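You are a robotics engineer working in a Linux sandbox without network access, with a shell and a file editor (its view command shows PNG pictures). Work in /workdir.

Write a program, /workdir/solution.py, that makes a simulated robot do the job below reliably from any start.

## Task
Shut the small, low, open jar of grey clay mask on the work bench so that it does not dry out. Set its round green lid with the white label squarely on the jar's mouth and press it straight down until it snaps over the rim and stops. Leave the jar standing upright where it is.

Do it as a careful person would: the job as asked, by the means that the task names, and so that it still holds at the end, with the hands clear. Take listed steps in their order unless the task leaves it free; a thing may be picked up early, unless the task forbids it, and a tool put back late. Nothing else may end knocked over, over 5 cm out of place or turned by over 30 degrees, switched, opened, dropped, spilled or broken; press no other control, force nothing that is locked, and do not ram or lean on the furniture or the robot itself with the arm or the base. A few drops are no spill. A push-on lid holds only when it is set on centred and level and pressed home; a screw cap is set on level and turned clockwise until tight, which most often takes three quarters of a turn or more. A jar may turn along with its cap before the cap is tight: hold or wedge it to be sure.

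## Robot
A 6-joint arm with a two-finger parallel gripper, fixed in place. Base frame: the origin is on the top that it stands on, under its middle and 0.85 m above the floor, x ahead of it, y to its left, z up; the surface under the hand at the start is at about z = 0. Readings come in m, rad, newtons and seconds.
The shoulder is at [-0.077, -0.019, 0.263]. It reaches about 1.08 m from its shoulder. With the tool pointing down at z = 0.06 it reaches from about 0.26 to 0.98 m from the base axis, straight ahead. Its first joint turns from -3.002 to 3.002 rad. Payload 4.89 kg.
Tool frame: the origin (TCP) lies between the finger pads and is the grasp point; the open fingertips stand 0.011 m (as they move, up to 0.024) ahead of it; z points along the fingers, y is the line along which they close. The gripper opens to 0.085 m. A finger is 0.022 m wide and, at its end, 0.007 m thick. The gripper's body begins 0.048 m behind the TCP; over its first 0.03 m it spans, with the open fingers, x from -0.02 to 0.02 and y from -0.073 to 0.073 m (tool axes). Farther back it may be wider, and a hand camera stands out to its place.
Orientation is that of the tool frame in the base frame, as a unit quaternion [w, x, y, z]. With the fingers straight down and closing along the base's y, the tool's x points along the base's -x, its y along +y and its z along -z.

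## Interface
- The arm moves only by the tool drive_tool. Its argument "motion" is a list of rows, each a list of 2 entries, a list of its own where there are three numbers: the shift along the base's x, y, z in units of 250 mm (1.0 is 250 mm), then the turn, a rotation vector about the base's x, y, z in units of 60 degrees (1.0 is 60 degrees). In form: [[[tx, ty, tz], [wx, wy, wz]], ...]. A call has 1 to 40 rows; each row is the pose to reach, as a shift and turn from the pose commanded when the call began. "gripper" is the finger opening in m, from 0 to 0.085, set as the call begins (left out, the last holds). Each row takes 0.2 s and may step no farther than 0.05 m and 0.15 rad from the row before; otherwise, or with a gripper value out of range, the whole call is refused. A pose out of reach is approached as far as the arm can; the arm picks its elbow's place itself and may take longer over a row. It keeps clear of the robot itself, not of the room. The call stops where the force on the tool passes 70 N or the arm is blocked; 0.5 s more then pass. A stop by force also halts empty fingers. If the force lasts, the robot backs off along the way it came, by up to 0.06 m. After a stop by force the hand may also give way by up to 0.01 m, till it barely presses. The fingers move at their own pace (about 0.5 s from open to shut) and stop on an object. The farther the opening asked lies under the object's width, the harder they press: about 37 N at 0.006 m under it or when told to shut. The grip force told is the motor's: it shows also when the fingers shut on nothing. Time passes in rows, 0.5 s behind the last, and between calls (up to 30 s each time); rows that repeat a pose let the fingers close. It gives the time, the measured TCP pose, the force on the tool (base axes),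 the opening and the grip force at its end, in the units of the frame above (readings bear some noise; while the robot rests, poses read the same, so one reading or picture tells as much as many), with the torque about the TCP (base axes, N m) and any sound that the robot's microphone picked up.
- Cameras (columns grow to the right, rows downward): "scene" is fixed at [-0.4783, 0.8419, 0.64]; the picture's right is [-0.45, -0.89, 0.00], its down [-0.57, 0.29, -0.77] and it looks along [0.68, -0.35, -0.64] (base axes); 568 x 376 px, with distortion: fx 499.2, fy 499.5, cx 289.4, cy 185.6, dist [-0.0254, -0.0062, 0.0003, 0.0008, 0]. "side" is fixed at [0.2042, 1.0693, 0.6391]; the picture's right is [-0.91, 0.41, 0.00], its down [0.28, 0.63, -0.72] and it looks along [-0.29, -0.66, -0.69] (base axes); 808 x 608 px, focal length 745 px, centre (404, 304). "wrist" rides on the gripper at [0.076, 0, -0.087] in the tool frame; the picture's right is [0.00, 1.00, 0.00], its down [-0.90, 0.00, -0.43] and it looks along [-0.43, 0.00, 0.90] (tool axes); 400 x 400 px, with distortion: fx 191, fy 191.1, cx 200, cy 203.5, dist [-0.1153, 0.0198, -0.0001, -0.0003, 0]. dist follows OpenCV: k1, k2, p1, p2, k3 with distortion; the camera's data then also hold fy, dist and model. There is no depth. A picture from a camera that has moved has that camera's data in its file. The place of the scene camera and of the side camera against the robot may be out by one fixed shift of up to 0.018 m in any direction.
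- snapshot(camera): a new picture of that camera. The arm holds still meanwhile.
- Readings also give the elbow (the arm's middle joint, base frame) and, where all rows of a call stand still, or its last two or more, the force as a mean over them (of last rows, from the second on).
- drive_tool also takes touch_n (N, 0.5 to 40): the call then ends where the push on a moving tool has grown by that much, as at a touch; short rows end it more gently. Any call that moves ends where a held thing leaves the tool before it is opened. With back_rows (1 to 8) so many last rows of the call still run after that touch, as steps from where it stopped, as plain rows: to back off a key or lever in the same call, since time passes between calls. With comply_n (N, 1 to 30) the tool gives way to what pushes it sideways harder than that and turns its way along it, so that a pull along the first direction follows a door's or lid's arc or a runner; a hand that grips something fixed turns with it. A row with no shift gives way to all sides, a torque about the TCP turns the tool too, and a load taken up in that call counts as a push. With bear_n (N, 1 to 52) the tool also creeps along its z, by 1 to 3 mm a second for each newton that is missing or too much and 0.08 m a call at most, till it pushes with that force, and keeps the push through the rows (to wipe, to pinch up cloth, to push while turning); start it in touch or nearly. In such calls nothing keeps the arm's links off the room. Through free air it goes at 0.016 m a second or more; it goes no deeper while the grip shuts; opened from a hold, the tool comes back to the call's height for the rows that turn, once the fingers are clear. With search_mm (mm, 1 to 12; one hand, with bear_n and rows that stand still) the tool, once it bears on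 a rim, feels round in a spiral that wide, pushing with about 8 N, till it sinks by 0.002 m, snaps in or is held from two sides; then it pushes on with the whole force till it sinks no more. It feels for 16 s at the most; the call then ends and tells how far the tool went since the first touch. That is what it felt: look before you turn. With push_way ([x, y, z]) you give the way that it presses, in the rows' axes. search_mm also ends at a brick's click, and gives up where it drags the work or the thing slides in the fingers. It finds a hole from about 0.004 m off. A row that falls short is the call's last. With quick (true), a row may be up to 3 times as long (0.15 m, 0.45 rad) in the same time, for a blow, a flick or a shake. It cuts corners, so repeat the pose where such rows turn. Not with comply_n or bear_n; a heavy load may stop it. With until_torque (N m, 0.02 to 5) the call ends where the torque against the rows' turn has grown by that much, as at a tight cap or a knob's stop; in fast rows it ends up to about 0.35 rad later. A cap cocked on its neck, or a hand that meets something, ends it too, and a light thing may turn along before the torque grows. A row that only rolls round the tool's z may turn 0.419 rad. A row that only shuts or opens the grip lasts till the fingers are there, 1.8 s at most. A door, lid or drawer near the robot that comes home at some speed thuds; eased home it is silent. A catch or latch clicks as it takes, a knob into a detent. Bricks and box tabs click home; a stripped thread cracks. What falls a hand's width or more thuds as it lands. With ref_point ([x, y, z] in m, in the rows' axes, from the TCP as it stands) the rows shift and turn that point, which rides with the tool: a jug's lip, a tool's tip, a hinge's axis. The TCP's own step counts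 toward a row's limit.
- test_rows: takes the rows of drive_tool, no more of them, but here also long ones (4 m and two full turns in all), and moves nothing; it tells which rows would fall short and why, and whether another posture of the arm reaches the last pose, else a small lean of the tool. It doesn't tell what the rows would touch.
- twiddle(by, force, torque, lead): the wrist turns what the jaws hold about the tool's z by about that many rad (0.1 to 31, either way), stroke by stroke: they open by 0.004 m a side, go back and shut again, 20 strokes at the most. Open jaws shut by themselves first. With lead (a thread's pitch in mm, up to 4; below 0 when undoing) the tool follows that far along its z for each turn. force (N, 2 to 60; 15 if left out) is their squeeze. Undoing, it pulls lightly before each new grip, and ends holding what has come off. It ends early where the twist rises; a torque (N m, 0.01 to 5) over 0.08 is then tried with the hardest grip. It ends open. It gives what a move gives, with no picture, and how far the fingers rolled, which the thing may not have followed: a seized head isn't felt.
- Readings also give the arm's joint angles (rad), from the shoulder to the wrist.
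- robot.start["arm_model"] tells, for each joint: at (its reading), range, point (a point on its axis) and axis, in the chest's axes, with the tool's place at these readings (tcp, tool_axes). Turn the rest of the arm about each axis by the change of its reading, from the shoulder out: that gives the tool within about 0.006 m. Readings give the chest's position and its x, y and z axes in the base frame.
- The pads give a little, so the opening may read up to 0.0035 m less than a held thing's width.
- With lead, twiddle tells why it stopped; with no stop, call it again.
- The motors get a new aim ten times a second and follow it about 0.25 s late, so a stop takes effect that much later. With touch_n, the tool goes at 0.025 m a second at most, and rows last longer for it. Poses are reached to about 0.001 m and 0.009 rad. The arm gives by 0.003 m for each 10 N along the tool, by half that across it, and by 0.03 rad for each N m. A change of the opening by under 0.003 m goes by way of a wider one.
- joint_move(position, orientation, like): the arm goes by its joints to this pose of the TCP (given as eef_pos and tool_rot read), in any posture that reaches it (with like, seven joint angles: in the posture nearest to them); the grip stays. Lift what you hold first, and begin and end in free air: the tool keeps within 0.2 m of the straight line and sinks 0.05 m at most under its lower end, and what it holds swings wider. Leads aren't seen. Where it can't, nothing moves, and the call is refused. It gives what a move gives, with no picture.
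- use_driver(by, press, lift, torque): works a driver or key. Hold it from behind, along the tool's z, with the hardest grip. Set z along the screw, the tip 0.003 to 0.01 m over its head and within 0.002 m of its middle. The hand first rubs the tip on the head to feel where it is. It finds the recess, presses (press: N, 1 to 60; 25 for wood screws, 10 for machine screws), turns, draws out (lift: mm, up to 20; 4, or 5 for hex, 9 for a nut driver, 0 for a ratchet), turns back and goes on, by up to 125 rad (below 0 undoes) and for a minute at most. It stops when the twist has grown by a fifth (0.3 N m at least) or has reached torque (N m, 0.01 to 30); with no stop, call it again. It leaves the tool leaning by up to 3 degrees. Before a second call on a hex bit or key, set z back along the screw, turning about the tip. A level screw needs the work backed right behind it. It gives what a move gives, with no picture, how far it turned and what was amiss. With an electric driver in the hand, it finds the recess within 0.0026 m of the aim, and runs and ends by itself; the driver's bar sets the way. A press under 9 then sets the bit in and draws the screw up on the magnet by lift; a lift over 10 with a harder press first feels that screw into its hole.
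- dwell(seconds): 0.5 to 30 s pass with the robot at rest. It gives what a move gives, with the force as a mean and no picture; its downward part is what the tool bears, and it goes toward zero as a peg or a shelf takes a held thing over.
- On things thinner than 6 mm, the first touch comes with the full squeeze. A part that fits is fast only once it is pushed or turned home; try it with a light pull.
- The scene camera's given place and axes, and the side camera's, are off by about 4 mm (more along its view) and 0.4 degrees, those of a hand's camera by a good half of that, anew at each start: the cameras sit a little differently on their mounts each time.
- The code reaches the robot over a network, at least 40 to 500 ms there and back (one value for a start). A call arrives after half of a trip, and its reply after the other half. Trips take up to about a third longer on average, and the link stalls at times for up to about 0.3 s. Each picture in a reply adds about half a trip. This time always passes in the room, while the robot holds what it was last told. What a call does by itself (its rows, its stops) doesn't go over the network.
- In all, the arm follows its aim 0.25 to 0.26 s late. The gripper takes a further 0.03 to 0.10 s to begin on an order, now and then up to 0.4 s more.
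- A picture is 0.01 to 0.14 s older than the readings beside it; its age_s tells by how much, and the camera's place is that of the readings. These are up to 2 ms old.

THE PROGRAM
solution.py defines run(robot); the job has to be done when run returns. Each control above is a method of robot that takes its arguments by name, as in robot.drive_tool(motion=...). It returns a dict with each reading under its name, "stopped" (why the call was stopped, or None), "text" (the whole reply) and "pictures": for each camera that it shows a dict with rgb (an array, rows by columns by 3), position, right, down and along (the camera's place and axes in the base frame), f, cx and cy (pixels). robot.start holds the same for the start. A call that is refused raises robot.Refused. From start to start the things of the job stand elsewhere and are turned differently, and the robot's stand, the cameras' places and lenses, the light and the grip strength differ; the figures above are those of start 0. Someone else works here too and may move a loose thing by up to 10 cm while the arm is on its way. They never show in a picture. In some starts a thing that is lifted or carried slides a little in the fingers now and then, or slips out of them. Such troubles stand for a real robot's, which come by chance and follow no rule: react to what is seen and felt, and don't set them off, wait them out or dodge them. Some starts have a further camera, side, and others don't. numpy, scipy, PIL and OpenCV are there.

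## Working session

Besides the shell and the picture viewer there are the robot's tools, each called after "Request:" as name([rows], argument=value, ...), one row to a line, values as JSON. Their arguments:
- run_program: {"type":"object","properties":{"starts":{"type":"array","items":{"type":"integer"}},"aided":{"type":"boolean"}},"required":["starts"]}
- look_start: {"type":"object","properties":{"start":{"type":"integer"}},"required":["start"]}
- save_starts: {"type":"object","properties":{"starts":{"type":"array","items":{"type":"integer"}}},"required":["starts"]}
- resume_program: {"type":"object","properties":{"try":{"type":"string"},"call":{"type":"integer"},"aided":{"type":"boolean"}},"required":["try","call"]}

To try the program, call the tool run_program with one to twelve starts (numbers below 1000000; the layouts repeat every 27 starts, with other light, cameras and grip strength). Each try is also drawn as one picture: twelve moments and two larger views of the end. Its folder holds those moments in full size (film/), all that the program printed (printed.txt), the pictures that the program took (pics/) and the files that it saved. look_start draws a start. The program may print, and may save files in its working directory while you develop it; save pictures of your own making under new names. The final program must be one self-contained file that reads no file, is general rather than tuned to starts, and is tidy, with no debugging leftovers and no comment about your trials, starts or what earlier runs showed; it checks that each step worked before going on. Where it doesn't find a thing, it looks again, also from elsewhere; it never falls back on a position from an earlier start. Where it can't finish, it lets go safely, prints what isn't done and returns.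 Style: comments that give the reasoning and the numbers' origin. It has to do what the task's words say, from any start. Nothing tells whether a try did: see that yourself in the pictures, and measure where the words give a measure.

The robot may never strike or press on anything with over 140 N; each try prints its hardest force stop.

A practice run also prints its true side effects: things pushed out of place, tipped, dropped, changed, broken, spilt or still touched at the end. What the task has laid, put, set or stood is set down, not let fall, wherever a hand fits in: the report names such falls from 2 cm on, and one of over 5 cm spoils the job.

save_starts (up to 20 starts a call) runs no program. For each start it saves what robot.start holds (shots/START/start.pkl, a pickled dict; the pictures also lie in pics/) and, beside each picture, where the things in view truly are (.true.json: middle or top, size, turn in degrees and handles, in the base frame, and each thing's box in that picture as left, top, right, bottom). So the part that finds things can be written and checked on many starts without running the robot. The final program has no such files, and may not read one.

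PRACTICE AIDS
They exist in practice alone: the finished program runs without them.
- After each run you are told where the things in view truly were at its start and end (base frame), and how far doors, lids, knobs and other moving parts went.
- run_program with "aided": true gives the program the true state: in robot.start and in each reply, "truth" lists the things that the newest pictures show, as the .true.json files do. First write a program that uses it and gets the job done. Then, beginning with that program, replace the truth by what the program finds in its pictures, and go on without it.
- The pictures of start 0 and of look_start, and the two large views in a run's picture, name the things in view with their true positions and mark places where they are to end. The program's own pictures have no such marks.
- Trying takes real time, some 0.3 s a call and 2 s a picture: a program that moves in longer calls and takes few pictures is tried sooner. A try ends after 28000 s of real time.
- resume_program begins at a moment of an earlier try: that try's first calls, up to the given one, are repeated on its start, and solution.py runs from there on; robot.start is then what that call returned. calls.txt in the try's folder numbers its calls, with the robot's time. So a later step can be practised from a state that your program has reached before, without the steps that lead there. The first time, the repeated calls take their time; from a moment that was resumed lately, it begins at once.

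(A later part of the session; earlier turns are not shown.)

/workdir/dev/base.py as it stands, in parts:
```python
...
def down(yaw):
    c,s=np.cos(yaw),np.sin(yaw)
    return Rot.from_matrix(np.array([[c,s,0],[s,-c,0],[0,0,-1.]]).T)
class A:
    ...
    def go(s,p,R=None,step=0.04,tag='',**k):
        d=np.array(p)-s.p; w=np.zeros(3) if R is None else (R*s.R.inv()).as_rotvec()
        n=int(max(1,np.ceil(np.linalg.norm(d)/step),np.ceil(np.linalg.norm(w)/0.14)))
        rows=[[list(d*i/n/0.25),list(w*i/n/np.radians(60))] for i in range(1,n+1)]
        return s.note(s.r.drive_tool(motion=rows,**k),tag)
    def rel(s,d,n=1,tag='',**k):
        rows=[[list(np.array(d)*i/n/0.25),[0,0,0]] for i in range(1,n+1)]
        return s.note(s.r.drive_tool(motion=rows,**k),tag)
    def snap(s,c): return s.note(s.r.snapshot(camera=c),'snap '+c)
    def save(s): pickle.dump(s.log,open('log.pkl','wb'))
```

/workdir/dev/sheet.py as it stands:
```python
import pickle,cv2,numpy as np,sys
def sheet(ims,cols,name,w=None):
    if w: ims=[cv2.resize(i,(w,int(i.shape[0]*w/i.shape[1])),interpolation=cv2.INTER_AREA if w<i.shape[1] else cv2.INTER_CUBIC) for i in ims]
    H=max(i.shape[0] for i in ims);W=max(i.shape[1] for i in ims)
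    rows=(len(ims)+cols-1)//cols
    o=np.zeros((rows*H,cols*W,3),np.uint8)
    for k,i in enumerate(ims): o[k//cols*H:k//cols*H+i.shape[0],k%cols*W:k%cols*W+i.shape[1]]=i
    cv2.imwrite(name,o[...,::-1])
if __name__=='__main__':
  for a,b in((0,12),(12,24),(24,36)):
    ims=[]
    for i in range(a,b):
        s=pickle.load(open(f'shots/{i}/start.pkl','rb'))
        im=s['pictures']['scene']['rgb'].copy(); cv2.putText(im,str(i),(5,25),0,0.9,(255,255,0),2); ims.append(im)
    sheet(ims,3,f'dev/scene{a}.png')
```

View /workdir/dev/w.png

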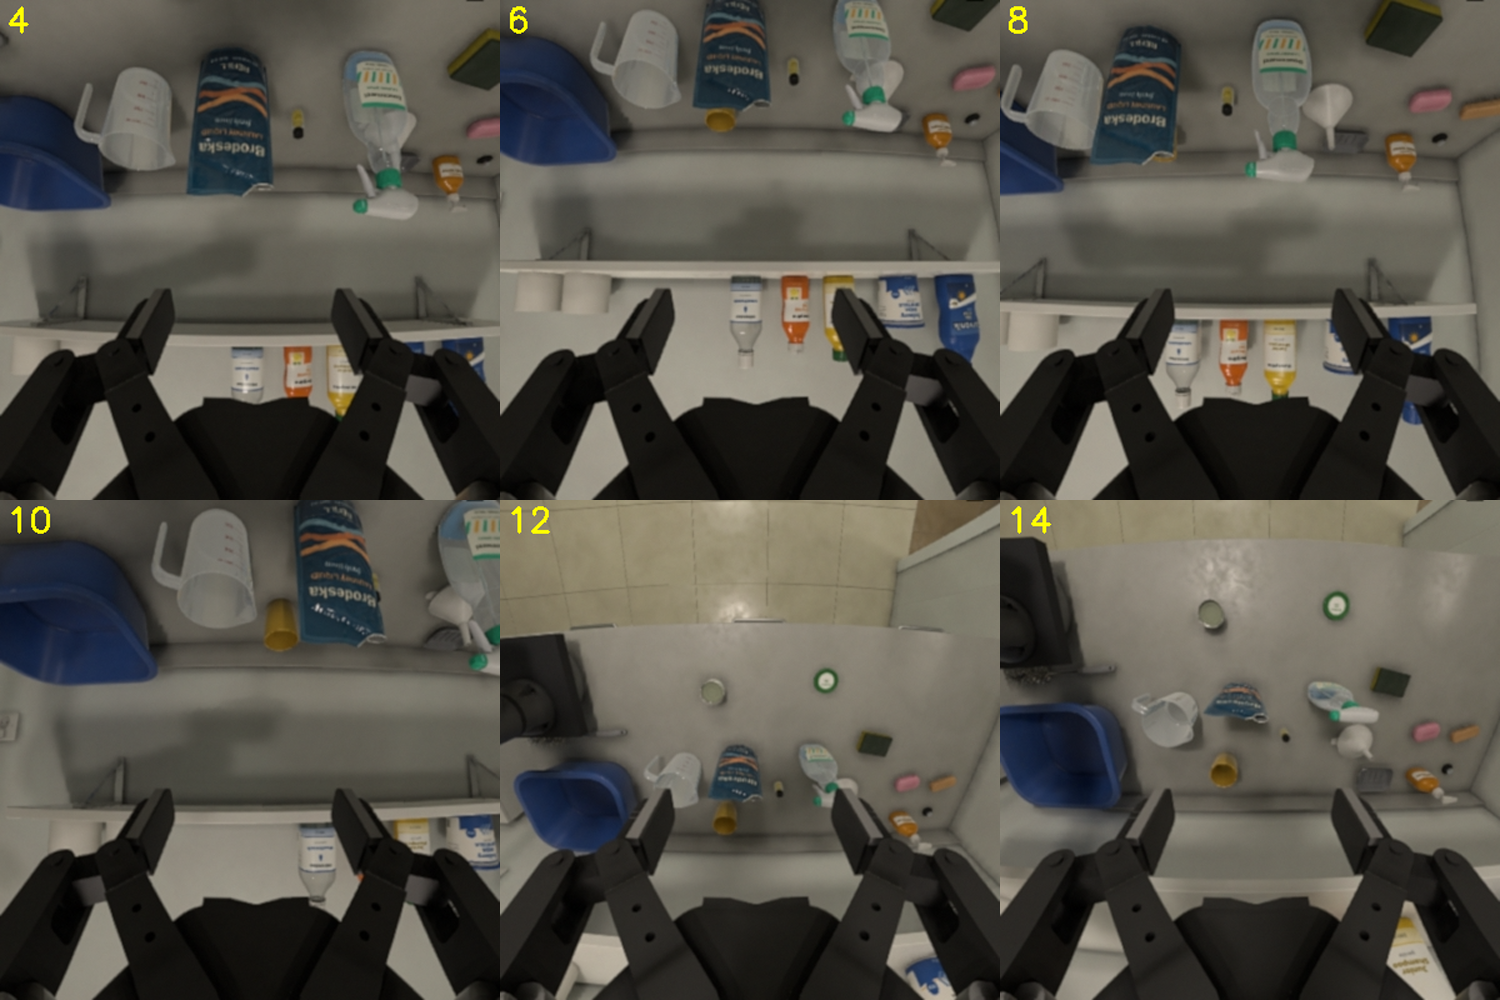

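```bash
cd /workdir; cat dev/base.py > solution.py; cat >> solution.py <<'E'
def brief(r): return (r['eef_pos'],r['contact_force'],r['wrist_torque'],r.get('heard'))
def run(robot):
    a=A(robot)
    import builtins
    def note(r,tag=''):
        a.log.append(r)
        if 'eef_pos' in r:
            a.last=r
            if tag: print(len(a.log)-1,tag,r['eef_pos'],np.round(np.degrees((a.R*R.inv()).as_rotvec()),2),r['contact_force'],r['wrist_torque'],r['opening'],r['finger_force'],r.get('heard',''))
        return r
    a.note=note
    def tr():
        r=a.snap('wrist'); print('    truth',[(t['name'][:4],t['centre'],t['tilt']) for t in r['truth'] if t['name'] in('lid','clay mask jar')]); return {t['name']:np.array(t['centre']) for t in r['truth']}
    def fine(p):
        for i in range(4):
            a.go(p,R,tag='fine')
            if np.linalg.norm(a.p-p)<0.0005: break
    try:
        lid=np.array([0.02,0.82]); jar=np.array([0.048,0.501])
        R=down(np.pi)
        ang={0.0885:0,-0.2219:np.pi/2}.get(robot.start['eef_pos'][0],2.4)
        d=np.array([np.cos(ang),np.sin(ang)])
        a.go([*lid,0.1],R); T=tr(); lid=T['lid'][:2]
        fine([*lid,0.0175])
        a.rel([0,0,0],4,gripper=0.0,tag='grip')
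        a.go([*lid,0.1],R)
        a.go([*jar,0.1],R,step=0.02)
        for off in (0.005,0.004,0.003,0.002,0.001):
            T=tr(); jar=T['clay mask jar'][:2]
            print('OFF',off*d)
            fine([*(jar+off*d),0.072])
            a.rel([0,0,-0.02],15,touch_n=3,tag='touch')
            snapped=False
            for i in range(8):
                r=a.rel([0,0,-0.0015],2,tag='push')
                if 'heard' in r: snapped=True
                if r['contact_force'][2]>17 or snapped: break
            tr()
            if snapped: break
            a.rel([0,0,0.02],4)
        a.rel([0,0,0],4,gripper=0.085,tag='open')
        a.rel([0,0,0.05],4,tag='lift')
        T=tr()
        a.rel([0,0,0],4,gripper=0.0,tag='shut')
        a.go([*T['lid'][:2],0.09],R)
        a.rel([0,0,-0.03],15,touch_n=3,tag='touch')
        a.rel([0,0,0],10,bear_n=35,tag='bear')
        tr()
        a.rel([0,0,0.05],4,tag='lift')
    finally: a.save()
E
```

```text
(no output)
```

Request:
run_program(starts=[5,32,59], aided=true)

```text
start 5: the program ran to its end; ended at 75 s after 74 calls; force stops 0; side effects: none; picture: runs/005_start5/film.png
truly, at the start (base frame, m): clay mask jar middle [0.048, 0.501, 0.025], turned -177.0 degrees; spray nozzle middle [0.24, 0.752, 0.27], turned to 90.0 degrees (shut 0.0, open 90.0); open refill pouch middle [0.25, 0.57, 0.126], turned 82.0 degrees; trigger middle [0.24, 0.766, 0.238], turned to -0.0 degrees (shut 0.0, open 19.0); spray head middle [0.24, 0.799, 0.149], turned -90.0 degrees; spray bottle middle [0.24, 0.8, 0.119], turned -90.0 degrees; lid middle [0.02, 0.82, 0.005], turned -90.0 degrees; measuring jug middle [0.29, 0.38, 0.073], turned -120.0 degrees; vial cap middle [0.369, 0.7, 0.054], turned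 -90.0 degrees; oil vial middle [0.369, 0.7, 0.029], turned -90.0 degrees; middle bench drawer middle [0.072, 0.63, -0.138], slid to 0.0 (shut 0.0, open 0.34); plastic tumbler middle [0.47, 0.52, 0.046], turned -90.0 degrees
truly, at the end (base frame, m): clay mask jar middle [0.05, 0.501, 0.025], turned -177.0 degrees; lid middle [0.05, 0.501, 0.048], turned -90.0 degrees; open refill pouch middle [0.25, 0.57, 0.126], turned 82.0 degrees; measuring jug middle [0.29, 0.38, 0.073], turned -120.0 degrees; middle bench drawer middle [0.072, 0.63, -0.138], slid to 0.0 (shut 0.0, open 0.34); trigger middle [0.24, 0.766, 0.238], turned to -0.0 degrees (shut 0.0, open 19.0); spray nozzle middle [0.24, 0.752, 0.27], turned to 90.0 degrees (shut 0.0, open 90.0); spray bottle middle [0.24, 0.8, 0.119], turned -90.0 degrees; vial cap middle [0.369, 0.7, 0.054], turned -90.0 degrees; spray head middle [0.24, 0.799, 0.149], turned -90.0 degrees; oil vial middle [0.369, 0.7, 0.029], turned -90.0 degrees; plastic tumbler middle [0.47, 0.52, 0.046], turned -90.0 degrees
truly, parts that move: spray nozzle turns from 0 (shut) to 90 (open) degrees: 90 at the start, 90 to 90 on the way, 90 at the end; trigger turns from 0 (shut) to 19 (open) degrees: -0 at the start, -0 to -0 on the way, -0 at the end; middle bench drawer slides from 0 (shut) to 340 (open) mm: 0 at the start, 0 to 0 on the way, 0 at the end; left bench drawer slides from 0 (shut) to 340 (open) mm: 0 at the start, 0 to 0 on the way, 0 at the end; right bench drawer slides from 0 (shut) to 340 (open) mm: 0 at the start, 0 to 0 on the way, 0 at the end
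.5, -0.9, 9.0] [0.1, -0.09, -0.01] 0.0721 32.7 
48 push [0.051, 0.5004, 0.0636] [0.57 0.11 0.  ] [-1.1, -1.6, 15.7] [0.15, -0.09, 0.05] 0.0721 32.8 
49 push [0.051, 0.5005, 0.0635] [0.57 0.23 0.11] [-0.3, -2.2, 18.2] [0.14, -0.07, -0.01] 0.0721 32.7 
    truth [('clay', [0.048, 0.501, 0.025], 0), ('lid', [0.051, 0.501, 0.051], 7)]
    truth [('clay', [0.048, 0.5, 0.025], 0), ('lid', [0.052, 0.5, 0.064], 7)]
OFF [0.002 0.   ]
53 fine [0.0495, 0.4999, 0.0718] [ 0.34 -0.11  0.  ] [-0.7, 1.1, 0.5] [0.01, 0.01, 0.01] 0.0721 32.8 
54 fine [0.0495, 0.5, 0.0726] [-0.46  0.    0.  ] [-0.1, -0.3, -1.1] [-0.01, 0.02, 0.01] 0.0721 32.7 
55 fine [0.0495, 0.5001, 0.0728] [ 0.34 -0.    0.  ] [0.6, -0.6, -0.3] [0.01, -0.01, -0.01] 0.0721 32.6 
56 fine [0.0505, 0.4998, 0.0709] [-0.23  0.    0.  ] [-0.2, 0.3, -0.4] [-0.04, -0.03, -0.02] 0.0721 32.7 
57 touch [0.0508, 0.5002, 0.0652] [-0.11 -0.11  0.  ] [0.1, -0.1, 1.1] [0.0, -0.02, 0.01] 0.0721 32.9 
58 push [0.0505, 0.5, 0.065] [-0.11 -0.23  0.  ] [-1.1, 0.4, 3.4] [-0.05, -0.07, 0.02] 0.0721 32.8 
59 push [0.0505, 0.5001, 0.0642] [-0.   -0.23  0.  ] [-0.6, -0.9, 3.5] [0.0, -0.08, 0.01] 0.0721 33.0 
60 push [0.051, 0.4999, 0.0639] [ 0.23 -0.    0.11] [-1.5, -0.2, 6.7] [0.07, 0.0, -0.02] 0.0721 32.4 
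61 push [0.0512, 0.5001, 0.0638] [0.34 0.11 0.11] [-2.4, -0.6, 10.4] [0.15, 0.07, 0.02] 0.0721 32.6 
62 push [0.0513, 0.5001, 0.0636] [0.46 0.11 0.11] [-1.6, -1.4, 15.2] [0.2, 0.09, 0.01] 0.0721 33.1 
63 push [0.0506, 0.4998, 0.063] [ 0.34 -0.    0.  ] [-1.2, 0.3, 4.6] [0.05, -0.09, 0.0] 0.0721 32.6 
64 push [0.0501, 0.5001, 0.0601] [-0.   -0.23  0.  ] [-0.2, -0.2, 15.2] [-0.1, -0.05, -0.02] 0.0721 32.9 snap
    truth [('clay', [0.05, 0.5, 0.025], 0), ('lid', [0.05, 0.5, 0.048], 0)]
66 open [0.0501, 0.5002, 0.0601] [-0.11  0.    0.  ] [-0.3, -0.6, -0.6] [-0.04, 0.02, -0.03] 0.0848 0.1 
67 lift [0.0511, 0.4978, 0.1064] [-0.11  0.    0.  ] [-0.2, 0.2, -0.2] [-0.01, -0.01, 0.0] 0.0848 0.0 
    truth [('clay', [0.05, 0.5, 0.025], 0), ('lid', [0.05, 0.5, 0.048], 0)]
69 shut [0.051, 0.4978, 0.1062] [-0.11  0.    0.  ] [0.5, -1.0, 0.5] [-0.01, 0.02, 0.02] 0.0 24.9 
71 touch [0.0497, 0.5014, 0.0771] [-0.11  0.    0.  ] [0.2, 0.2, 0.3] [-0.02, -0.02, 0.0] 0.0 23.2 
72 bear [0.0498, 0.5026, 0.0761] [ 0.23 -0.11  0.11] [-0.9, -4.3, 33.5] [-0.14, 0.06, 0.0] 0.0 23.4 
    truth [('clay', [0.05, 0.501, 0.024], 0), ('lid', [0.05, 0.501, 0.048], 0)]
74 lift [0.0489, 0.5016, 0.1123] [-0.11  0.    0.  ] [0.4, 0.9, 0.3] [0.0, 0.0, 0.02] 0.0 24.2

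start 32: the program ran to its end; ended at 96 s after 78 calls; force stops 0; side effects: none; picture: runs/005_start32/film.png
truly, at the start (base frame, m): clay mask jar middle [0.048, 0.501, 0.025], turned -177.0 degrees
truly, at the end (base frame, m): clay mask jar middle [0.049, 0.502, 0.025], turned -177.0 degrees; lid middle [0.049, 0.502, 0.048], turned -90.0 degrees; open refill pouch middle [0.25, 0.57, 0.126], turned 82.0 degrees; measuring jug middle [0.29, 0.38, 0.073], turned -120.0 degrees; middle bench drawer middle [0.071, 0.63, -0.138], slid to 0.0 (shut 0.0, open 0.34); trigger middle [0.24, 0.767, 0.238], turned to -0.0 degrees (shut 0.0, open 19.0); spray nozzle middle [0.24, 0.752, 0.27], turned to 90.0 degrees (shut 0.0, open 90.0); spray bottle middle [0.24, 0.8, 0.119], turned -90.0 degrees; vial cap middle [0.369, 0.7, 0.054], turned -90.0 degrees; spray head middle [0.24, 0.8, 0.149], turned -90.0 degrees; oil vial middle [0.369, 0.7, 0.029], turned -90.0 degrees; plastic tumbler middle [0.47, 0.52, 0.046], turned -90.0 degrees
truly, parts that move: trigger turns from 0 (shut) to 19 (open) degrees: -0 at the start, -0 to -0 on the way, -0 at the end; spray nozzle turns from 0 (shut) to 90 (open) degrees: 90 at the start, 90 to 90 on the way, 90 at the end; middle bench drawer slides from 0 (shut) to 340 (open) mm: 0 at the start, 0 to 0 on the way, 0 at the end; left bench drawer slides from 0 (shut) to 340 (open) mm: 0 at the start, 0 to 0 on the way, 0 at the end; right bench drawer slides from 0 (shut) to 340 (open) mm: 0 at the start, 0 to 0 on the way, 0 at the end
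 0.0719 42.2 
52 fine [0.0488, 0.5024, 0.0726] [0.34 0.34 0.  ] [-0.1, -0.8, 0.1] [0.01, -0.02, 0.01] 0.0719 41.9 
53 touch [0.0495, 0.5031, 0.0669] [0.34 0.34 0.  ] [0.1, -0.4, 0.6] [0.01, 0.02, -0.01] 0.0719 41.9 
54 push [0.0499, 0.5032, 0.0668] [0.23 0.23 0.  ] [1.4, 0.6, 2.9] [-0.08, -0.01, 0.03] 0.0719 41.7 
55 push [0.0499, 0.5034, 0.0667] [0.11 0.34 0.  ] [0.7, -1.3, 5.2] [-0.16, 0.0, 0.04] 0.0719 41.7 
56 push [0.0499, 0.5036, 0.0665] [-0.11  0.34  0.  ] [-0.3, -1.8, 10.2] [-0.32, 0.09, -0.01] 0.0719 41.9 
57 push [0.0501, 0.5036, 0.0663] [-0.11  0.34  0.  ] [-0.1, -1.5, 13.3] [-0.37, 0.07, -0.01] 0.0719 41.6 
58 push [0.0501, 0.5036, 0.0663] [-0.11  0.34  0.  ] [0.0, -0.3, 15.7] [-0.38, 0.07, 0.0] 0.0719 41.8 
59 push [0.0501, 0.5037, 0.0662] [-0.23  0.34  0.  ] [0.4, -1.3, 20.8] [-0.5, 0.07, 0.02] 0.0719 42.2 
    truth [('clay', [0.048, 0.501, 0.025], 0), ('lid', [0.049, 0.504, 0.054], 0)]
    truth [('clay', [0.048, 0.501, 0.025], 0), ('lid', [0.048, 0.504, 0.066], 0)]
OFF [6.123234e-20 1.000000e-03]
63 fine [0.0482, 0.5021, 0.0731] [ 0.23 -0.23  0.  ] [-0.5, 0.1, -0.5] [-0.01, 0.01, -0.02] 0.0719 42.1 
64 fine [0.0483, 0.5023, 0.0718] [-0.34 -0.11  0.  ] [0.7, -0.1, -0.3] [0.01, 0.0, -0.02] 0.0719 41.8 
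65 touch [0.0483, 0.5011, 0.0622] [-0.34  0.    0.  ] [0.6, 0.5, 0.0] [0.06, 0.01, -0.01] 0.0719 41.8 
66 push [0.0479, 0.5016, 0.062] [-0.23  0.    0.  ] [-0.2, 0.2, 5.4] [0.05, 0.01, 0.01] 0.0719 41.9 
67 push [0.048, 0.502, 0.062] [-0.23  0.    0.  ] [1.1, -1.5, 8.4] [0.03, 0.0, 0.03] 0.0719 42.1 
68 push [0.048, 0.5017, 0.0609] [-0.23 -0.11  0.  ] [0.0, -1.8, 10.7] [0.0, 0.01, -0.03] 0.0719 41.7 snap
    truth [('clay', [0.048, 0.502, 0.025], 0), ('lid', [0.048, 0.502, 0.048], 0)]
70 open [0.0479, 0.5017, 0.061] [-0.23 -0.11  0.  ] [-0.3, 0.7, -0.5] [0.0, 0.0, -0.02] 0.0854 0.1 
71 lift [0.0482, 0.5017, 0.1072] [-0.23 -0.11  0.  ] [-0.4, 0.0, 0.3] [0.0, -0.05, -0.03] 0.0854 0.1 
    truth [('clay', [0.048, 0.501, 0.025], 0), ('lid', [0.048, 0.501, 0.048], 0)]
73 shut [0.0482, 0.5018, 0.1069] [-0.23 -0.11  0.  ] [0.0, 0.8, 0.7] [-0.01, 0.04, -0.01] 0.0002 33.4 
75 touch [0.0479, 0.4998, 0.077] [0.   0.34 0.  ] [0.8, 0.0, 0.2] [0.03, 0.02, 0.0] 0.0002 32.0 
76 bear [0.0482, 0.5005, 0.0763] [0.23 0.34 0.  ] [-2.2, -7.4, 34.1] [-0.15, 0.03, -0.03] 0.0002 31.9 
    truth [('clay', [0.049, 0.502, 0.024], 0), ('lid', [0.049, 0.503, 0.048], 0)]
78 lift [0.0484, 0.4991, 0.1118] [0.   0.46 0.  ] [-0.2, -0.2, -0.3] [-0.01, -0.04, -0.01] 0.0002 34.6

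start 59: the program ran to its end; ended at 104 s after 81 calls; force stops 0; side effects: pouch bench tipped; spilled 313 ml or g; pouch bench was pushed out of place; something was spilt; picture: runs/005_start59/film.png
truly, at the start (base frame, m): clay mask jar middle [0.048, 0.501, 0.025], turned -177.0 degrees; open refill pouch middle [0.25, 0.57, 0.126], turned 82.0 degrees; measuring jug middle [0.29, 0.38, 0.073], turned -120.0 degrees; plastic tumbler middle [0.47, 0.52, 0.046], turned -90.0 degrees; spray nozzle middle [0.24, 0.752, 0.27], turned to 90.0 degrees (shut 0.0, open 90.0); trigger middle [0.24, 0.767, 0.238], turned to -0.0 degrees (shut 0.0, open 19.0); vial cap middle [0.369, 0.7, 0.054], turned -90.0 degrees; spray head middle [0.24, 0.8, 0.149], turned -90.0 degrees; oil vial middle [0.369, 0.7, 0.029], turned -90.0 degrees; spray bottle middle [0.24, 0.8, 0.119], turned -90.0 degrees
truly, at the end (base frame, m): clay mask jar middle [0.048, 0.505, 0.025], turned -175.0 degrees; lid middle [0.048, 0.505, 0.048], turned -90.0 degrees; open refill pouch middle [0.105, 0.632, 0.019], turned 62.0 degrees; measuring jug middle [0.29, 0.38, 0.073], turned -120.0 degrees; middle bench drawer middle [0.071, 0.63, -0.138], slid to 0.0 (shut 0.0, open 0.34); trigger middle [0.24, 0.767, 0.238], turned to -0.0 degrees (shut 0.0, open 19.0); spray nozzle middle [0.24, 0.752, 0.27], turned to 90.0 degrees (shut 0.0, open 90.0); spray bottle middle [0.24, 0.8, 0.119], turned -90.0 degrees; spray head middle [0.24, 0.8, 0.149], turned -90.0 degrees; vial cap middle [0.369, 0.7, 0.054], turned -90.0 degrees; oil vial middle [0.369, 0.7, 0.029], turned -90.0 degrees; plastic tumbler middle [0.47, 0.52, 0.046], turned -90.0 degrees
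truly, parts that move: spray nozzle turns from 0 (shut) to 90 (open) degrees: 90 at the start, 90 to 90 on the way, 90 at the end; trigger turns from 0 (shut) to 19 (open) degrees: -0 at the start, -0 to -0 on the way, -0 at the end; middle bench drawer slides from 0 (shut) to 340 (open) mm: 0 at the start, 0 to 0 on the way, 0 at the end; right bench drawer slides from 0 (shut) to 340 (open) mm: 0 at the start, 0 to 0 on the way, 0 at the end
1, -0.01] 0.072 31.6 
55 push [0.0472, 0.5054, 0.0638] [-0.46  0.11  0.  ] [-0.2, -0.8, 5.1] [-0.18, 0.05, 0.01] 0.072 31.5 
56 push [0.0473, 0.5056, 0.0634] [-0.57  0.11  0.  ] [0.0, -1.2, 10.3] [-0.36, 0.09, 0.02] 0.072 31.3 
57 push [0.0473, 0.5058, 0.0634] [-0.46  0.11  0.  ] [-0.7, 0.2, 12.3] [-0.38, 0.06, 0.0] 0.072 31.4 
58 push [0.0475, 0.5058, 0.0634] [-0.46  0.11 -0.11] [-2.5, -0.6, 15.6] [-0.35, 0.04, -0.03] 0.072 31.6 
59 push [0.0478, 0.5059, 0.0629] [-0.69  0.   -0.11] [-0.3, -1.1, 18.2] [-0.53, 0.03, -0.04] 0.072 31.8 
    truth [('clay', [0.049, 0.503, 0.025], 0), ('lid', [0.047, 0.506, 0.052], 4)]
    truth [('clay', [0.049, 0.503, 0.025], 0), ('lid', [0.047, 0.505, 0.065], 4)]
OFF [-0.00073739  0.00067546]
63 fine [0.0488, 0.5029, 0.0715] [-0.11  0.    0.  ] [0.5, 0.3, -0.1] [0.0, 0.0, 0.01] 0.072 31.8 
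64 fine [0.0482, 0.5044, 0.0725] [-0.11  0.    0.  ] [-0.3, 0.0, 0.3] [0.02, 0.03, 0.0] 0.072 31.7 
65 fine [0.048, 0.5038, 0.0717] [-0.11  0.    0.  ] [-0.7, 0.0, -0.2] [-0.05, 0.02, 0.0] 0.072 31.7 
66 touch [0.0479, 0.504, 0.0628] [-0.23  0.    0.  ] [-0.3, 0.0, 1.1] [0.02, 0.0, -0.03] 0.072 32.1 
67 push [0.0472, 0.5041, 0.0632] [0.11 0.23 0.  ] [-0.6, 0.9, 2.8] [-0.08, -0.01, -0.01] 0.072 32.3 
68 push [0.0473, 0.5042, 0.0629] [-0.11  0.    0.  ] [-0.7, -1.0, 8.1] [-0.2, -0.12, 0.0] 0.072 31.6 
69 push [0.0473, 0.5045, 0.0621] [-0.46  0.    0.  ] [-0.6, -1.7, 13.5] [-0.4, -0.04, 0.0] 0.072 32.1 
70 push [0.0476, 0.5042, 0.0597] [0.46 0.23 0.  ] [0.7, -1.0, 7.3] [0.06, 0.04, -0.01] 0.072 31.9 
71 push [0.0478, 0.5045, 0.0592] [0.92 0.46 0.11] [-2.2, -0.3, 9.9] [0.26, 0.08, 0.06] 0.072 31.5 snap
    truth [('clay', [0.047, 0.504, 0.025], 1), ('lid', [0.047, 0.505, 0.049], 2)]
73 open [0.0478, 0.5046, 0.0596] [0.92 0.46 0.11] [0.0, 0.1, -0.5] [0.02, -0.01, 0.04] 0.0855 0.0 
74 lift [0.0482, 0.504, 0.1058] [ 0.34 -0.    0.11] [0.9, 0.1, 0.6] [0.0, 0.02, 0.0] 0.0855 0.1 
    truth [('clay', [0.048, 0.504, 0.025], 0), ('lid', [0.048, 0.504, 0.048], 0)]
76 shut [0.0479, 0.5036, 0.1056] [ 0.34 -0.    0.11] [0.5, -0.1, 0.3] [-0.02, -0.01, -0.04] 0.0001 24.3 
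78 touch [0.0483, 0.5049, 0.0771] [-0.23  0.23  0.11] [-0.8, -0.4, 1.9] [0.01, -0.01, 0.01] 0.0001 21.7 
79 bear [0.0485, 0.5056, 0.0763] [0.   0.11 0.11] [-1.0, -6.4, 34.6] [-0.15, 0.01, -0.03] 0.0001 22.0 
    truth [('clay', [0.048, 0.505, 0.024], 0), ('lid', [0.048, 0.505, 0.048], 0)]
81 lift [0.0479, 0.5039, 0.1127] [-0.23  0.23  0.11] [0.2, 0.6, -0.3] [0.01, -0.02, 0.0] 0.0001 23.9
```

```bash
cd /workdir; cat > dev/collect.py <<'E'
import numpy as np, cv2, pickle
from scipy.spatial.transform import Rotation as Rot
UP=np.array([0,0,1.])
def down(yaw):
    c,s=np.cos(yaw),np.sin(yaw)
    return Rot.from_matrix(np.array([[c,s,0],[s,-c,0],[0,0,-1.]]).T)
class A:
    def __init__(s,robot):
        s.r=robot; s.last=robot.start; s.log=[robot.start]
    @property
    def p(s): return np.array(s.last['eef_pos'])
    @property
    def R(s):
        w,x,y,z=s.last['tool_rot']; return Rot.from_quat([x,y,z,w])
    def note(s,r,tag=''):
        r['tag']=tag
        s.log.append(r)
        if 'eef_pos' in r: s.last=r
        if r['stopped']: print(r['stopped'])
        return r
    def go(s,p,R=None,step=0.03,tag='',**k):
        d=np.array(p)-s.p; w=np.zeros(3) if R is None else (R*s.R.inv()).as_rotvec()
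        n=int(max(2,np.ceil(np.linalg.norm(d)/step)+1,np.ceil(np.linalg.norm(w)/0.09)+1))
        t=(1-np.cos(np.pi*np.arange(1,n+1)/n))/2
        rows=[[list(d*i/0.25),list(w*i/np.radians(60))] for i in t]
        return s.note(s.r.drive_tool(motion=rows,**k),tag)
    def snap(s,c,tag=''):
        r=s.note(s.r.snapshot(camera=c),tag); r['pose']=(s.last['eef_pos'],s.last['tool_rot'],s.last['joint angles']); return r
    def save(s): pickle.dump(s.log,open('log.pkl','wb'))
def run(robot):
    a=A(robot)
    try:
        B=np.array([0.06,0,0])
        u=np.array([-0.04,0.82,0]) if a.p[1]>0.18 else np.array([0.56,-0.02,0]); u/=np.linalg.norm(u)
        left=np.cross(UP,u); R=down(np.arctan2(left[1],left[0]))
        a.go([a.p[0],a.p[1],0.37])
        rs=np.linspace(0.42,0.75,7)
        for i,r in enumerate(rs):
            a.go(B+r*u+UP*(0.38+0.06*(i%2))-left*0.04*(1-2*((i//2)%2)),R); a.snap('wrist','down')
        Rt=Rot.from_rotvec(-u*np.radians(55))*R
        if Rt.apply(UP)@left>0: Rt=Rot.from_rotvec(u*np.radians(55))*R
        for i,r in enumerate(rs[::-1]):
            a.go(B+r*u+UP*(0.52+0.07*(i%2))-left*0.08,Rt); a.snap('wrist','right')
        a.snap('scene'); a.snap('side')
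    finally: a.save()
E
cp dev/collect.py solution.py
```

```text
(no output)
```

Request:
run_program(starts=[1,7,9,10,17,4])

```text
start 1: the program ran to its end; ended at 38 s after 31 calls; force stops 0; side effects: none; picture: runs/006_start1/film.png
truly, at the start (base frame, m): clay mask jar middle [0.339, 0.807, 0.025], turned -21.0 degrees; measuring jug middle [0.29, 0.43, 0.073], turned -120.0 degrees; open refill pouch middle [0.25, 0.62, 0.126], turned 82.0 degrees; spray nozzle middle [0.24, 0.802, 0.27], turned to 90.0 degrees (shut 0.0, open 90.0); trigger middle [0.24, 0.817, 0.238], turned to -0.0 degrees (shut 0.0, open 19.0); plastic tumbler middle [0.47, 0.57, 0.046], turned -90.0 degrees; spray head middle [0.24, 0.85, 0.149], turned -90.0 degrees; bottle brush middle [0.175, 0.1, 0.032], turned -88.0 degrees; spray bottle middle [0.24, 0.85, 0.119], turned -90.0 degrees
truly, at the end (base frame, m): clay mask jar middle [0.339, 0.807, 0.025], turned -21.0 degrees; toilet roll middle [0.52, 0.23, 0.541], turned -98.0 degrees
truly, parts that move: spray nozzle turns from 0 (shut) to 90 (open) degrees: 90 at the start, 90 to 90 on the way, 90 at the end; trigger turns from 0 (shut) to 19 (open) degrees: -0 at the start, -0 to -0 on the way, -0 at the end; shower gel bottle flip lid turns from 0 (shut) to 150 (open) degrees: -0 at the start, -0 to -0 on the way, -0 at the end

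start 7: the program ran to its end; ended at 32 s after 31 calls; force stops 0; side effects: none; picture: runs/006_start7/film.png
truly, at the start (base frame, m): clay mask jar middle [0.752, 0.051, 0.025], turned -52.0 degrees; open refill pouch middle [0.37, -0.25, 0.126], turned -8.0 degrees; spray nozzle middle [0.552, -0.24, 0.27], turned to 90.0 degrees (shut 0.0, open 90.0); trigger middle [0.567, -0.24, 0.238], turned to -0.0 degrees (shut 0.0, open 19.0); spray head middle [0.6, -0.24, 0.149], turned -180.0 degrees; measuring jug middle [0.18, -0.29, 0.073], turned 150.0 degrees; plastic tumbler middle [0.32, -0.47, 0.046], turned -180.0 degrees; spray bottle middle [0.6, -0.24, 0.119], turned -180.0 degrees; vial cap middle [0.586, -0.42, 0.054], turned -180.0 degrees; oil vial middle [0.586, -0.42, 0.029], turned -180.0 degrees
truly, at the end (base frame, m): clay mask jar middle [0.752, 0.051, 0.025], turned -52.0 degrees; spray nozzle middle [0.552, -0.24, 0.27], turned to 90.0 degrees (shut 0.0, open 90.0); spray head middle [0.6, -0.24, 0.149], turned -180.0 degrees; trigger middle [0.567, -0.24, 0.238], turned to -0.0 degrees (shut 0.0, open 19.0); shower gel bottle middle [0.51, -0.52, 0.58], turned 172.0 degrees; mouthwash bottle middle [0.39, -0.52, 0.599], turned -179.0 degrees
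truly, parts that move: spray nozzle turns from 0 (shut) to 90 (open) degrees: 90 at the start, 90 to 90 on the way, 90 at the end; trigger turns from 0 (shut) to 19 (open) degrees: -0 at the start, -0 to -0 on the way, -0 at the end; junior shampoo bottle flip lid turns from 0 (shut) to 150 (open) degrees: -0 at the start, -0 to -0 on the way, -0 at the end; shower gel bottle flip lid turns from 0 (shut) to 150 (open) degrees: -0 at the start, -0 to -0 on the way, -0 at the end

start 9: the program ran to its end; ended at 31 s after 31 calls; force stops 0; side effects: none; picture: runs/006_start9/film.png
truly, at the start (base frame, m): clay mask jar middle [0.371, 0.641, 0.025], turned -134.0 degrees; spray nozzle middle [0.24, 0.702, 0.27], turned to 90.0 degrees (shut 0.0, open 90.0); trigger middle [0.24, 0.716, 0.238], turned to -0.0 degrees (shut 0.0, open 19.0); spray head middle [0.24, 0.749, 0.149], turned -90.0 degrees; lid middle [0.02, 0.77, 0.005], turned -90.0 degrees; spray bottle middle [0.24, 0.75, 0.119], turned -90.0 degrees; open refill pouch middle [0.25, 0.52, 0.126], turned 82.0 degrees
truly, at the end (base frame, m): clay mask jar middle [0.371, 0.641, 0.025], turned -134.0 degrees; spray nozzle middle [0.24, 0.702, 0.27], turned to 90.0 degrees (shut 0.0, open 90.0); mouthwash bottle middle [0.52, 0.54, 0.599], turned -89.0 degrees; trigger middle [0.24, 0.716, 0.238], turned to -0.0 degrees (shut 0.0, open 19.0); spray head middle [0.24, 0.749, 0.149], turned -90.0 degrees; open refill pouch middle [0.25, 0.52, 0.126], turned 82.0 degrees
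truly, parts that move: spray nozzle turns from 0 (shut) to 90 (open) degrees: 90 at the start, 90 to 90 on the way, 90 at the end; trigger turns from 0 (shut) to 19 (open) degrees: -0 at the start, -0 to -0 on the way, -0 at the end; junior shampoo bottle flip lid turns from 0 (shut) to 150 (open) degrees: -0 at the start, -0 to -0 on the way, -0 at the end; shower gel bottle flip lid turns from 0 (shut) to 150 (open) degrees: -0 at the start, -0 to -0 on the way, -0 at the end

start 10: the program ran to its end; ended at 23 s after 31 calls; force stops 0; side effects: none; picture: runs/006_start10/film.png
truly, at the start (base frame, m): clay mask jar middle [0.379, 0.522, 0.025], turned 78.0 degrees; measuring jug middle [0.29, 0.33, 0.073], turned -120.0 degrees; washing up bowl middle [0.4, 0.0, 0.075], turned -90.0 degrees; bottle brush middle [0.175, 0.0, 0.032], turned -88.0 degrees; open refill pouch middle [0.25, 0.52, 0.126], turned 82.0 degrees; plastic tumbler middle [0.47, 0.47, 0.046], turned -90.0 degrees
truly, at the end (base frame, m): clay mask jar middle [0.379, 0.522, 0.025], turned 78.0 degrees; measuring jug middle [0.29, 0.33, 0.073], turned -120.0 degrees; open refill pouch middle [0.25, 0.52, 0.126], turned 82.0 degrees; mouthwash bottle middle [0.52, 0.54, 0.599], turned -89.0 degrees; washing up bowl middle [0.4, 0.0, 0.075], turned -90.0 degrees; bottle brush middle [0.175, 0.0, 0.032], turned -88.0 degrees; spray nozzle middle [0.24, 0.702, 0.27], turned to 90.0 degrees (shut 0.0, open 90.0); plastic tumbler middle [0.47, 0.47, 0.046], turned -90.0 degrees
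truly, parts that move: spray nozzle turns from 0 (shut) to 90 (open) degrees: 90 at the start, 90 to 90 on the way, 90 at the end

start 17: the program ran to its end; ended at 27 s after 31 calls; force stops 0; side effects: none; picture: runs/006_start17/film.png
truly, at the start (base frame, m): clay mask jar middle [0.148, 0.836, 0.025], turned 170.0 degrees; spray nozzle middle [0.24, 0.702, 0.27], turned to 90.0 degrees (shut 0.0, open 90.0); trigger middle [0.24, 0.716, 0.238], turned to -0.0 degrees (shut 0.0, open 19.0); lid middle [0.02, 0.77, 0.005], turned -90.0 degrees; spray head middle [0.24, 0.749, 0.149], turned -90.0 degrees; open refill pouch middle [0.25, 0.52, 0.126], turned 82.0 degrees; spray bottle middle [0.24, 0.75, 0.119], turned -90.0 degrees; middle bench drawer middle [0.072, 0.58, -0.138], slid to 0.0 (shut 0.0, open 0.34)
truly, at the end (base frame, m): clay mask jar middle [0.148, 0.836, 0.025], turned 170.0 degrees; spray nozzle middle [0.24, 0.702, 0.27], turned to 90.0 degrees (shut 0.0, open 90.0); mouthwash bottle middle [0.52, 0.54, 0.599], turned -89.0 degrees; trigger middle [0.24, 0.716, 0.238], turned to -0.0 degrees (shut 0.0, open 19.0); spray head middle [0.24, 0.749, 0.149], turned -90.0 degrees; open refill pouch middle [0.25, 0.52, 0.126], turned 82.0 degrees
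truly, parts that move: spray nozzle turns from 0 (shut) to 90 (open) degrees: 90 at the start, 90 to 90 on the way, 90 at the end; trigger turns from 0 (shut) to 19 (open) degrees: -0 at the start, -0 to -0 on the way, -0 at the end; middle bench drawer slides from 0 (shut) to 340 (open) mm: 0 at the start, 0 to 0 on the way, 0 at the end; shower gel bottle flip lid turns from 0 (shut) to 150 (open) degrees: -0 at the start, -0 to -0 on the way, -0 at the end; junior shampoo bottle flip lid turns from 0 (shut) to 150 (open) degrees: -0 at the start, -0 to -0 on the way, -0 at the end

start 4: the program ran to its end; ended at 30 s after 31 calls; force stops 0; side effects: none; picture: runs/006_start4/film.png
truly, at the start (base frame, m): clay mask jar middle [-0.009, 0.555, 0.025], turned -155.0 degrees; lid middle [0.02, 0.87, 0.005], turned -90.0 degrees
truly, at the end (base frame, m): clay mask jar middle [-0.009, 0.555, 0.025], turned -155.0 degrees; toilet roll middle [0.52, 0.23, 0.541], turned -98.0 degrees
truly, parts that move: spray nozzle turns from 0 (shut) to 90 (open) degrees: 90 at the start, 90 to 90 on the way, 90 at the end; trigger turns from 0 (shut) to 19 (open) degrees: -0 at the start, -0 to -0 on the way, -0 at the end; shower gel bottle flip lid turns from 0 (shut) to 150 (open) degrees: -0 at the start, -0 to -0 on the way, -0 at the end
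```

```bash
cd /workdir; python3 - <<'E'
import sys; sys.path.insert(0,'dev')
from sheet import *
L=pickle.load(open('runs/006_start1/log.pkl','rb'))
ims=[]
for i,r in enumerate(L):
    if 'wrist' in r.get('pictures',{}) and i>0:
        im=r['pictures']['wrist']['rgb'][:260].copy(); cv2.putText(im,str(i),(5,25),0,0.9,(255,255,0),2); ims.append(im)
        print(i,r['pictures']['wrist']['position'],r['pose'][2])
sheet(ims,4,'dev/w.png')
E
```

```text
3 [0.0037 0.4178 0.4673] [1.203, -0.208, 0.0, 1.927, 1.717, 1.573, 1.155]
5 [0.0019 0.4741 0.5277] [1.25, -0.077, 0.0, 1.66, 1.58, 1.573, 1.203]
7 [-0.0799  0.5234  0.4695] [1.438, 0.063, 0.0, 1.674, 1.74, 1.567, 1.389]
9 [-0.0835  0.5775  0.5275] [1.457, 0.183, 0.0, 1.386, 1.569, 1.573, 1.407]
11 [-0.0095  0.6391  0.4678] [1.351, 0.333, 0.0, 1.346, 1.679, 1.571, 1.302]
13 [-0.009   0.6927  0.5285] [1.368, 0.473, 0.0, 0.993, 1.464, 1.573, 1.319]
15 [-0.0921  0.7442  0.4691] [1.494, 0.62, 0.0, 0.918, 1.545, 1.569, 1.445]
17 [-0.0108  0.7458  0.5095] [1.597, 0.651, 0.0, 0.777, 1.463, 2.524, 1.522]
19 [-0.0088  0.6927  0.5789] [1.597, 0.522, 0.0, 0.806, 1.36, 2.534, 1.532]
21 [-0.0053  0.6373  0.5096] [1.595, 0.347, 0.0, 1.243, 1.623, 2.536, 1.529]
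23 [-0.0045  0.5841  0.5806] [1.593, 0.222, 0.0, 1.223, 1.485, 2.524, 1.525]
25 [0.0015 0.5276 0.507 ] [1.588, 0.084, 0.0, 1.574, 1.7, 2.538, 1.518]
27 [0.0012 0.4724 0.5776] [1.587, -0.045, 0.0, 1.525, 1.524, 2.529, 1.515]
29 [0.004  0.4188 0.5104] [1.585, -0.176, 0.0, 1.813, 1.684, 2.531, 1.511]
```

View /workdir/dev/w.png

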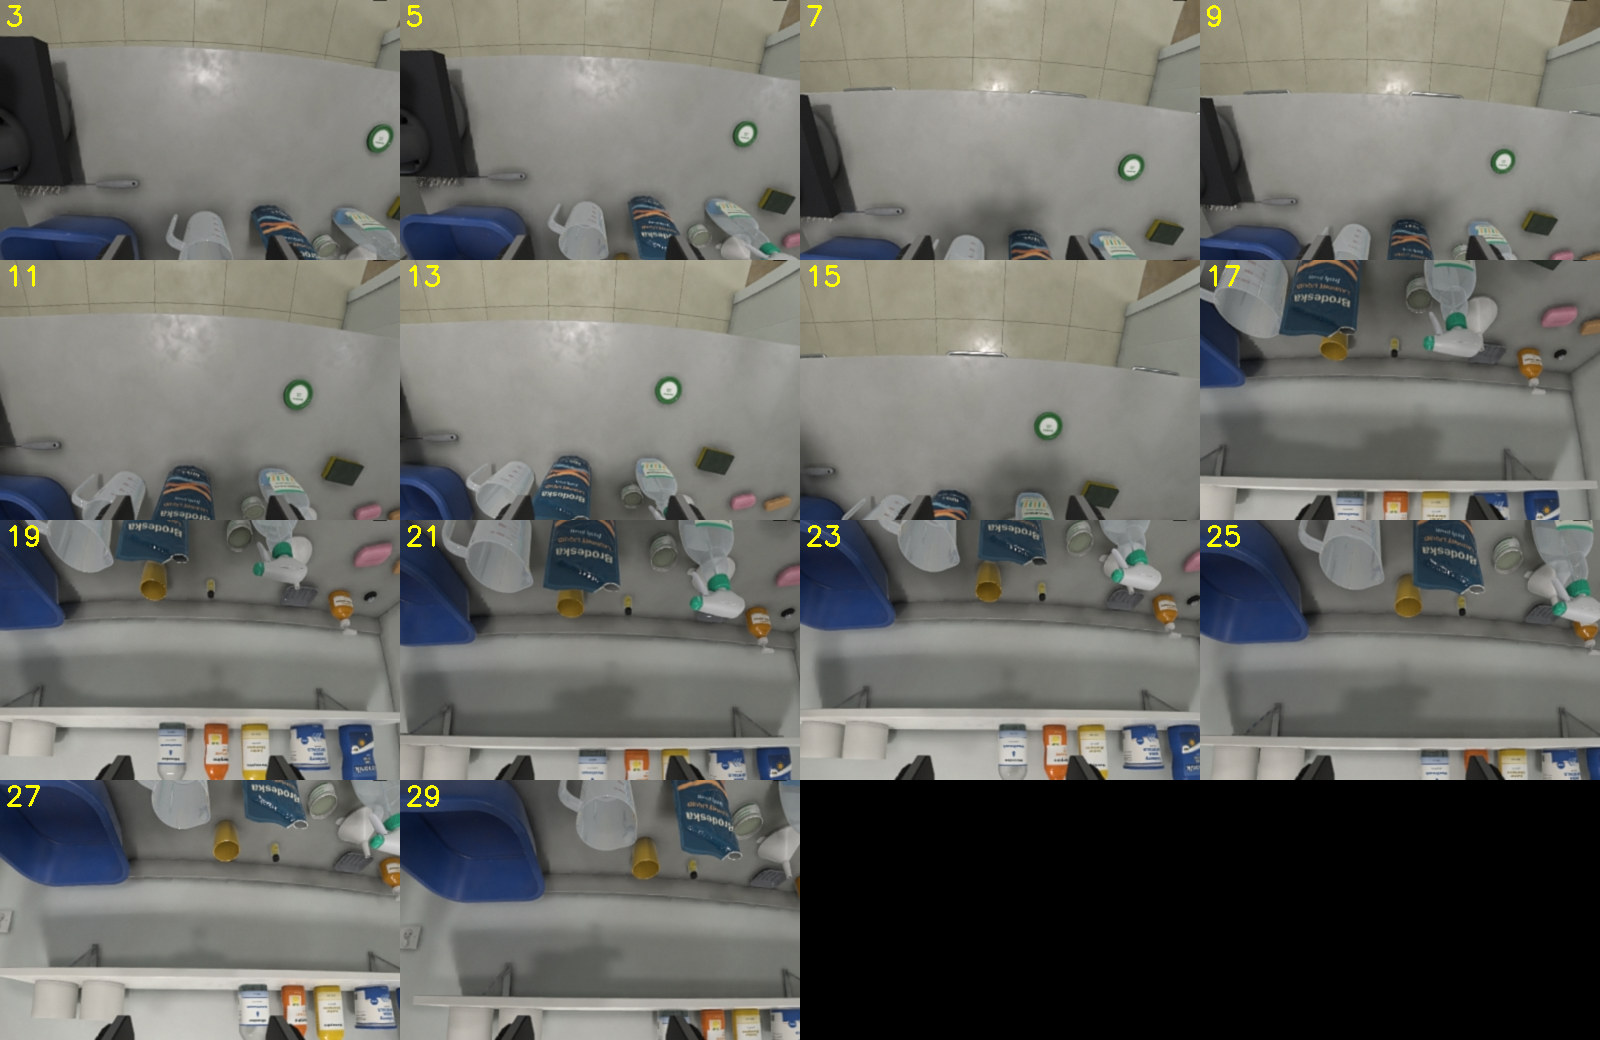

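```bash
cd /workdir; cat > dev/mvs.py <<'E'
import numpy as np, cv2, pickle, sys, time
class View:
    def __init__(s,pic):
        s.rgb=pic['rgb']; s.pos=np.array(pic['position'],float)
        u,_,vt=np.linalg.svd(np.array([pic['right'],pic['down'],pic['along']],float)); s.axes=u@vt
        s.K=np.array([[pic['f'],0,pic['cx']],[0,pic.get('fy',pic['f']),pic['cy']],[0,0,1.]])
        s.dist=np.array(pic.get('dist',np.zeros(5)),float)
def flat(v,rows=226):
    K=v.K.copy(); K[0,2]+=30; K[1,2]+=25
    mx,my=cv2.initUndistortRectifyMap(v.K,v.dist,None,K,(460,rows+25),cv2.CV_32FC1)
    img=cv2.remap(v.rgb.astype(np.float32),mx,my,cv2.INTER_CUBIC)
    ok=(mx>2)&(mx<397)&(my>4)&(my<rows)
    return img,ok,K
def sweep(views,i,F):
    ref=views[i]; img,ok,K=F[i]
    others=sorted((j for j in range(len(views)) if j!=i),key=lambda j:np.linalg.norm(views[j].pos-ref.pos))[:4]
    inv=np.linspace(1/1.1,1/0.17,110)
    h,w=ok.shape
    cost=np.empty((len(inv),h,w),np.float32)
    Ki=np.linalg.inv(K)
    ones=np.ones((1,3),np.float32)/3
    for k,q in enumerate(inv):
        tot=np.zeros((h,w),np.float32); n=np.zeros((h,w),np.float32)
        for j in others:
            o=views[j]
            H=K@(o.axes@ref.axes.T+q*np.outer(o.axes@(ref.pos-o.pos),[0,0,1]))@Ki
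            fl=cv2.INTER_LINEAR|cv2.WARP_INVERSE_MAP
            d=cv2.transform(cv2.absdiff(cv2.warpPerspective(F[j][0],H,(w,h),flags=fl,borderValue=(np.nan,)*3),img),ones)
            d=cv2.GaussianBlur(d,(5,5),1.5)
            good=np.isfinite(d)
            tot+=np.where(good,np.minimum(d,CAP),0); n+=good
        cost[k]=np.where(n>=2,(tot+0.5*CAP*0.5)/(n+0.5),CAP)
    best=cost.argmin(0); c0=cost.min(0)
    far=np.abs(np.arange(len(inv))[:,None,None]-best)>4
    c1=np.where(far,cost,CAP).min(0)
    b=np.clip(best,1,len(inv)-2); yy,xx=np.indices((h,w))
    a,c=cost[b-1,yy,xx],cost[b+1,yy,xx]
    q=inv[b]+np.clip(0.5*(a-c)/np.maximum(a+c-2*c0,1e-6),-.5,.5)*(inv[1]-inv[0])
    g=np.nan_to_num(img)
    grad=np.hypot(cv2.Sobel(g,cv2.CV_32F,1,0),cv2.Sobel(g,cv2.CV_32F,0,1)).max(2)/8
    good=np.isfinite(img[...,0])&(c0<UNIQ*c1)&(grad>GRAD)&(b==best)
    return np.where(good,q,np.nan)
CAP=0.12; UNIQ=0.85; GRAD=0.015
def cloud(views):
    F=[]
    for v in views:
        img,ok,K=flat(v)
        img=np.log(np.maximum(img,0)+20)
        img=cv2.GaussianBlur(img,(0,0),0.6)-cv2.GaussianBlur(img,(0,0),4)*0.7
        img[~ok]=np.nan
        F.append((img,ok,K))
    Q=[sweep(views,i,F) for i in range(len(views))]
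    out=[];org=[]
    for i,v in enumerate(views):
        y,x=np.nonzero(np.isfinite(Q[i]))
        P=v.pos+(np.c_[x,y,np.ones(len(x))]@np.linalg.inv(K).T/Q[i][y,x,None])@v.axes
        votes=np.zeros(len(P))
        for j,o in enumerate(views):
            if j==i: continue
            c=(P-o.pos)@o.axes.T@K.T
            xx=np.clip(np.round(c[:,0]/c[:,2]),0,459).astype(int); yy=np.clip(np.round(c[:,1]/c[:,2]),0,250).astype(int)
            votes+=np.abs(Q[j][yy,xx]-1/c[:,2])<0.06
        out.append(P[votes>=2]); org.append(np.tile(v.pos,((votes>=2).sum(),1)))
    return np.concatenate(out),np.concatenate(org),Q
def draw(P,extra=None):
    S=700
    top=np.zeros((int(1.1*S),int(0.95*S),3),np.uint8); side=np.zeros((int(0.75*S),int(0.95*S),3),np.uint8);fr=np.zeros((int(1.1*S),int(0.75*S),3),np.uint8)
    P=P[(P[:,2]>0.012)&(P[:,2]<0.74)&(P[:,0]>-0.25)&(P[:,0]<0.69)&(P[:,1]>0.1)&(P[:,1]<1.19)]; P=P[np.argsort(P[:,2])]
    col=cv2.applyColorMap(np.clip(P[:,2]/0.55*255,0,255).astype(np.uint8)[:,None],cv2.COLORMAP_TURBO)[:,0]
    X=((P[:,0]+0.25)*S).astype(int);Y=((1.2-P[:,1])*S).astype(int);Z=((0.75-P[:,2])*S).astype(int)
    for g in np.arange(0,1.2,0.1):
        k=int(g*S)
        top[k:k+1]=50; top[:,k+35:k+36]=50; side[:,k+35:k+36]=50; side[k+35:k+36]=50; fr[k:k+1]=50; fr[:,k+35:k+36]=50
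    top[Y,X]=col; side[Z,X]=col; m=P[:,0]<0.4; fr[Y[m],Z[m]]=col[m]
    side=np.vstack([side,np.zeros((top.shape[0]-side.shape[0],side.shape[1],3),np.uint8)])
    return np.hstack([top,side,fr])
if __name__=='__main__':
    L=pickle.load(open(sys.argv[1]+'/log.pkl','rb'))
    Ps=[]
    for tag in('down','right'):
        vs=[View(r['pictures']['wrist']) for r in L[1:] if r.get('tag')==tag]
        t=time.time(); P,O,Q=cloud(vs); print(tag,len(P),time.time()-t); Ps.append(P)
    cv2.imwrite('dev/c.png',draw(np.concatenate(Ps)))
E
python3 dev/mvs.py runs/006_start1
```

```text
down 47627 5.48490834236145
right 134264 5.9795920848846436
```

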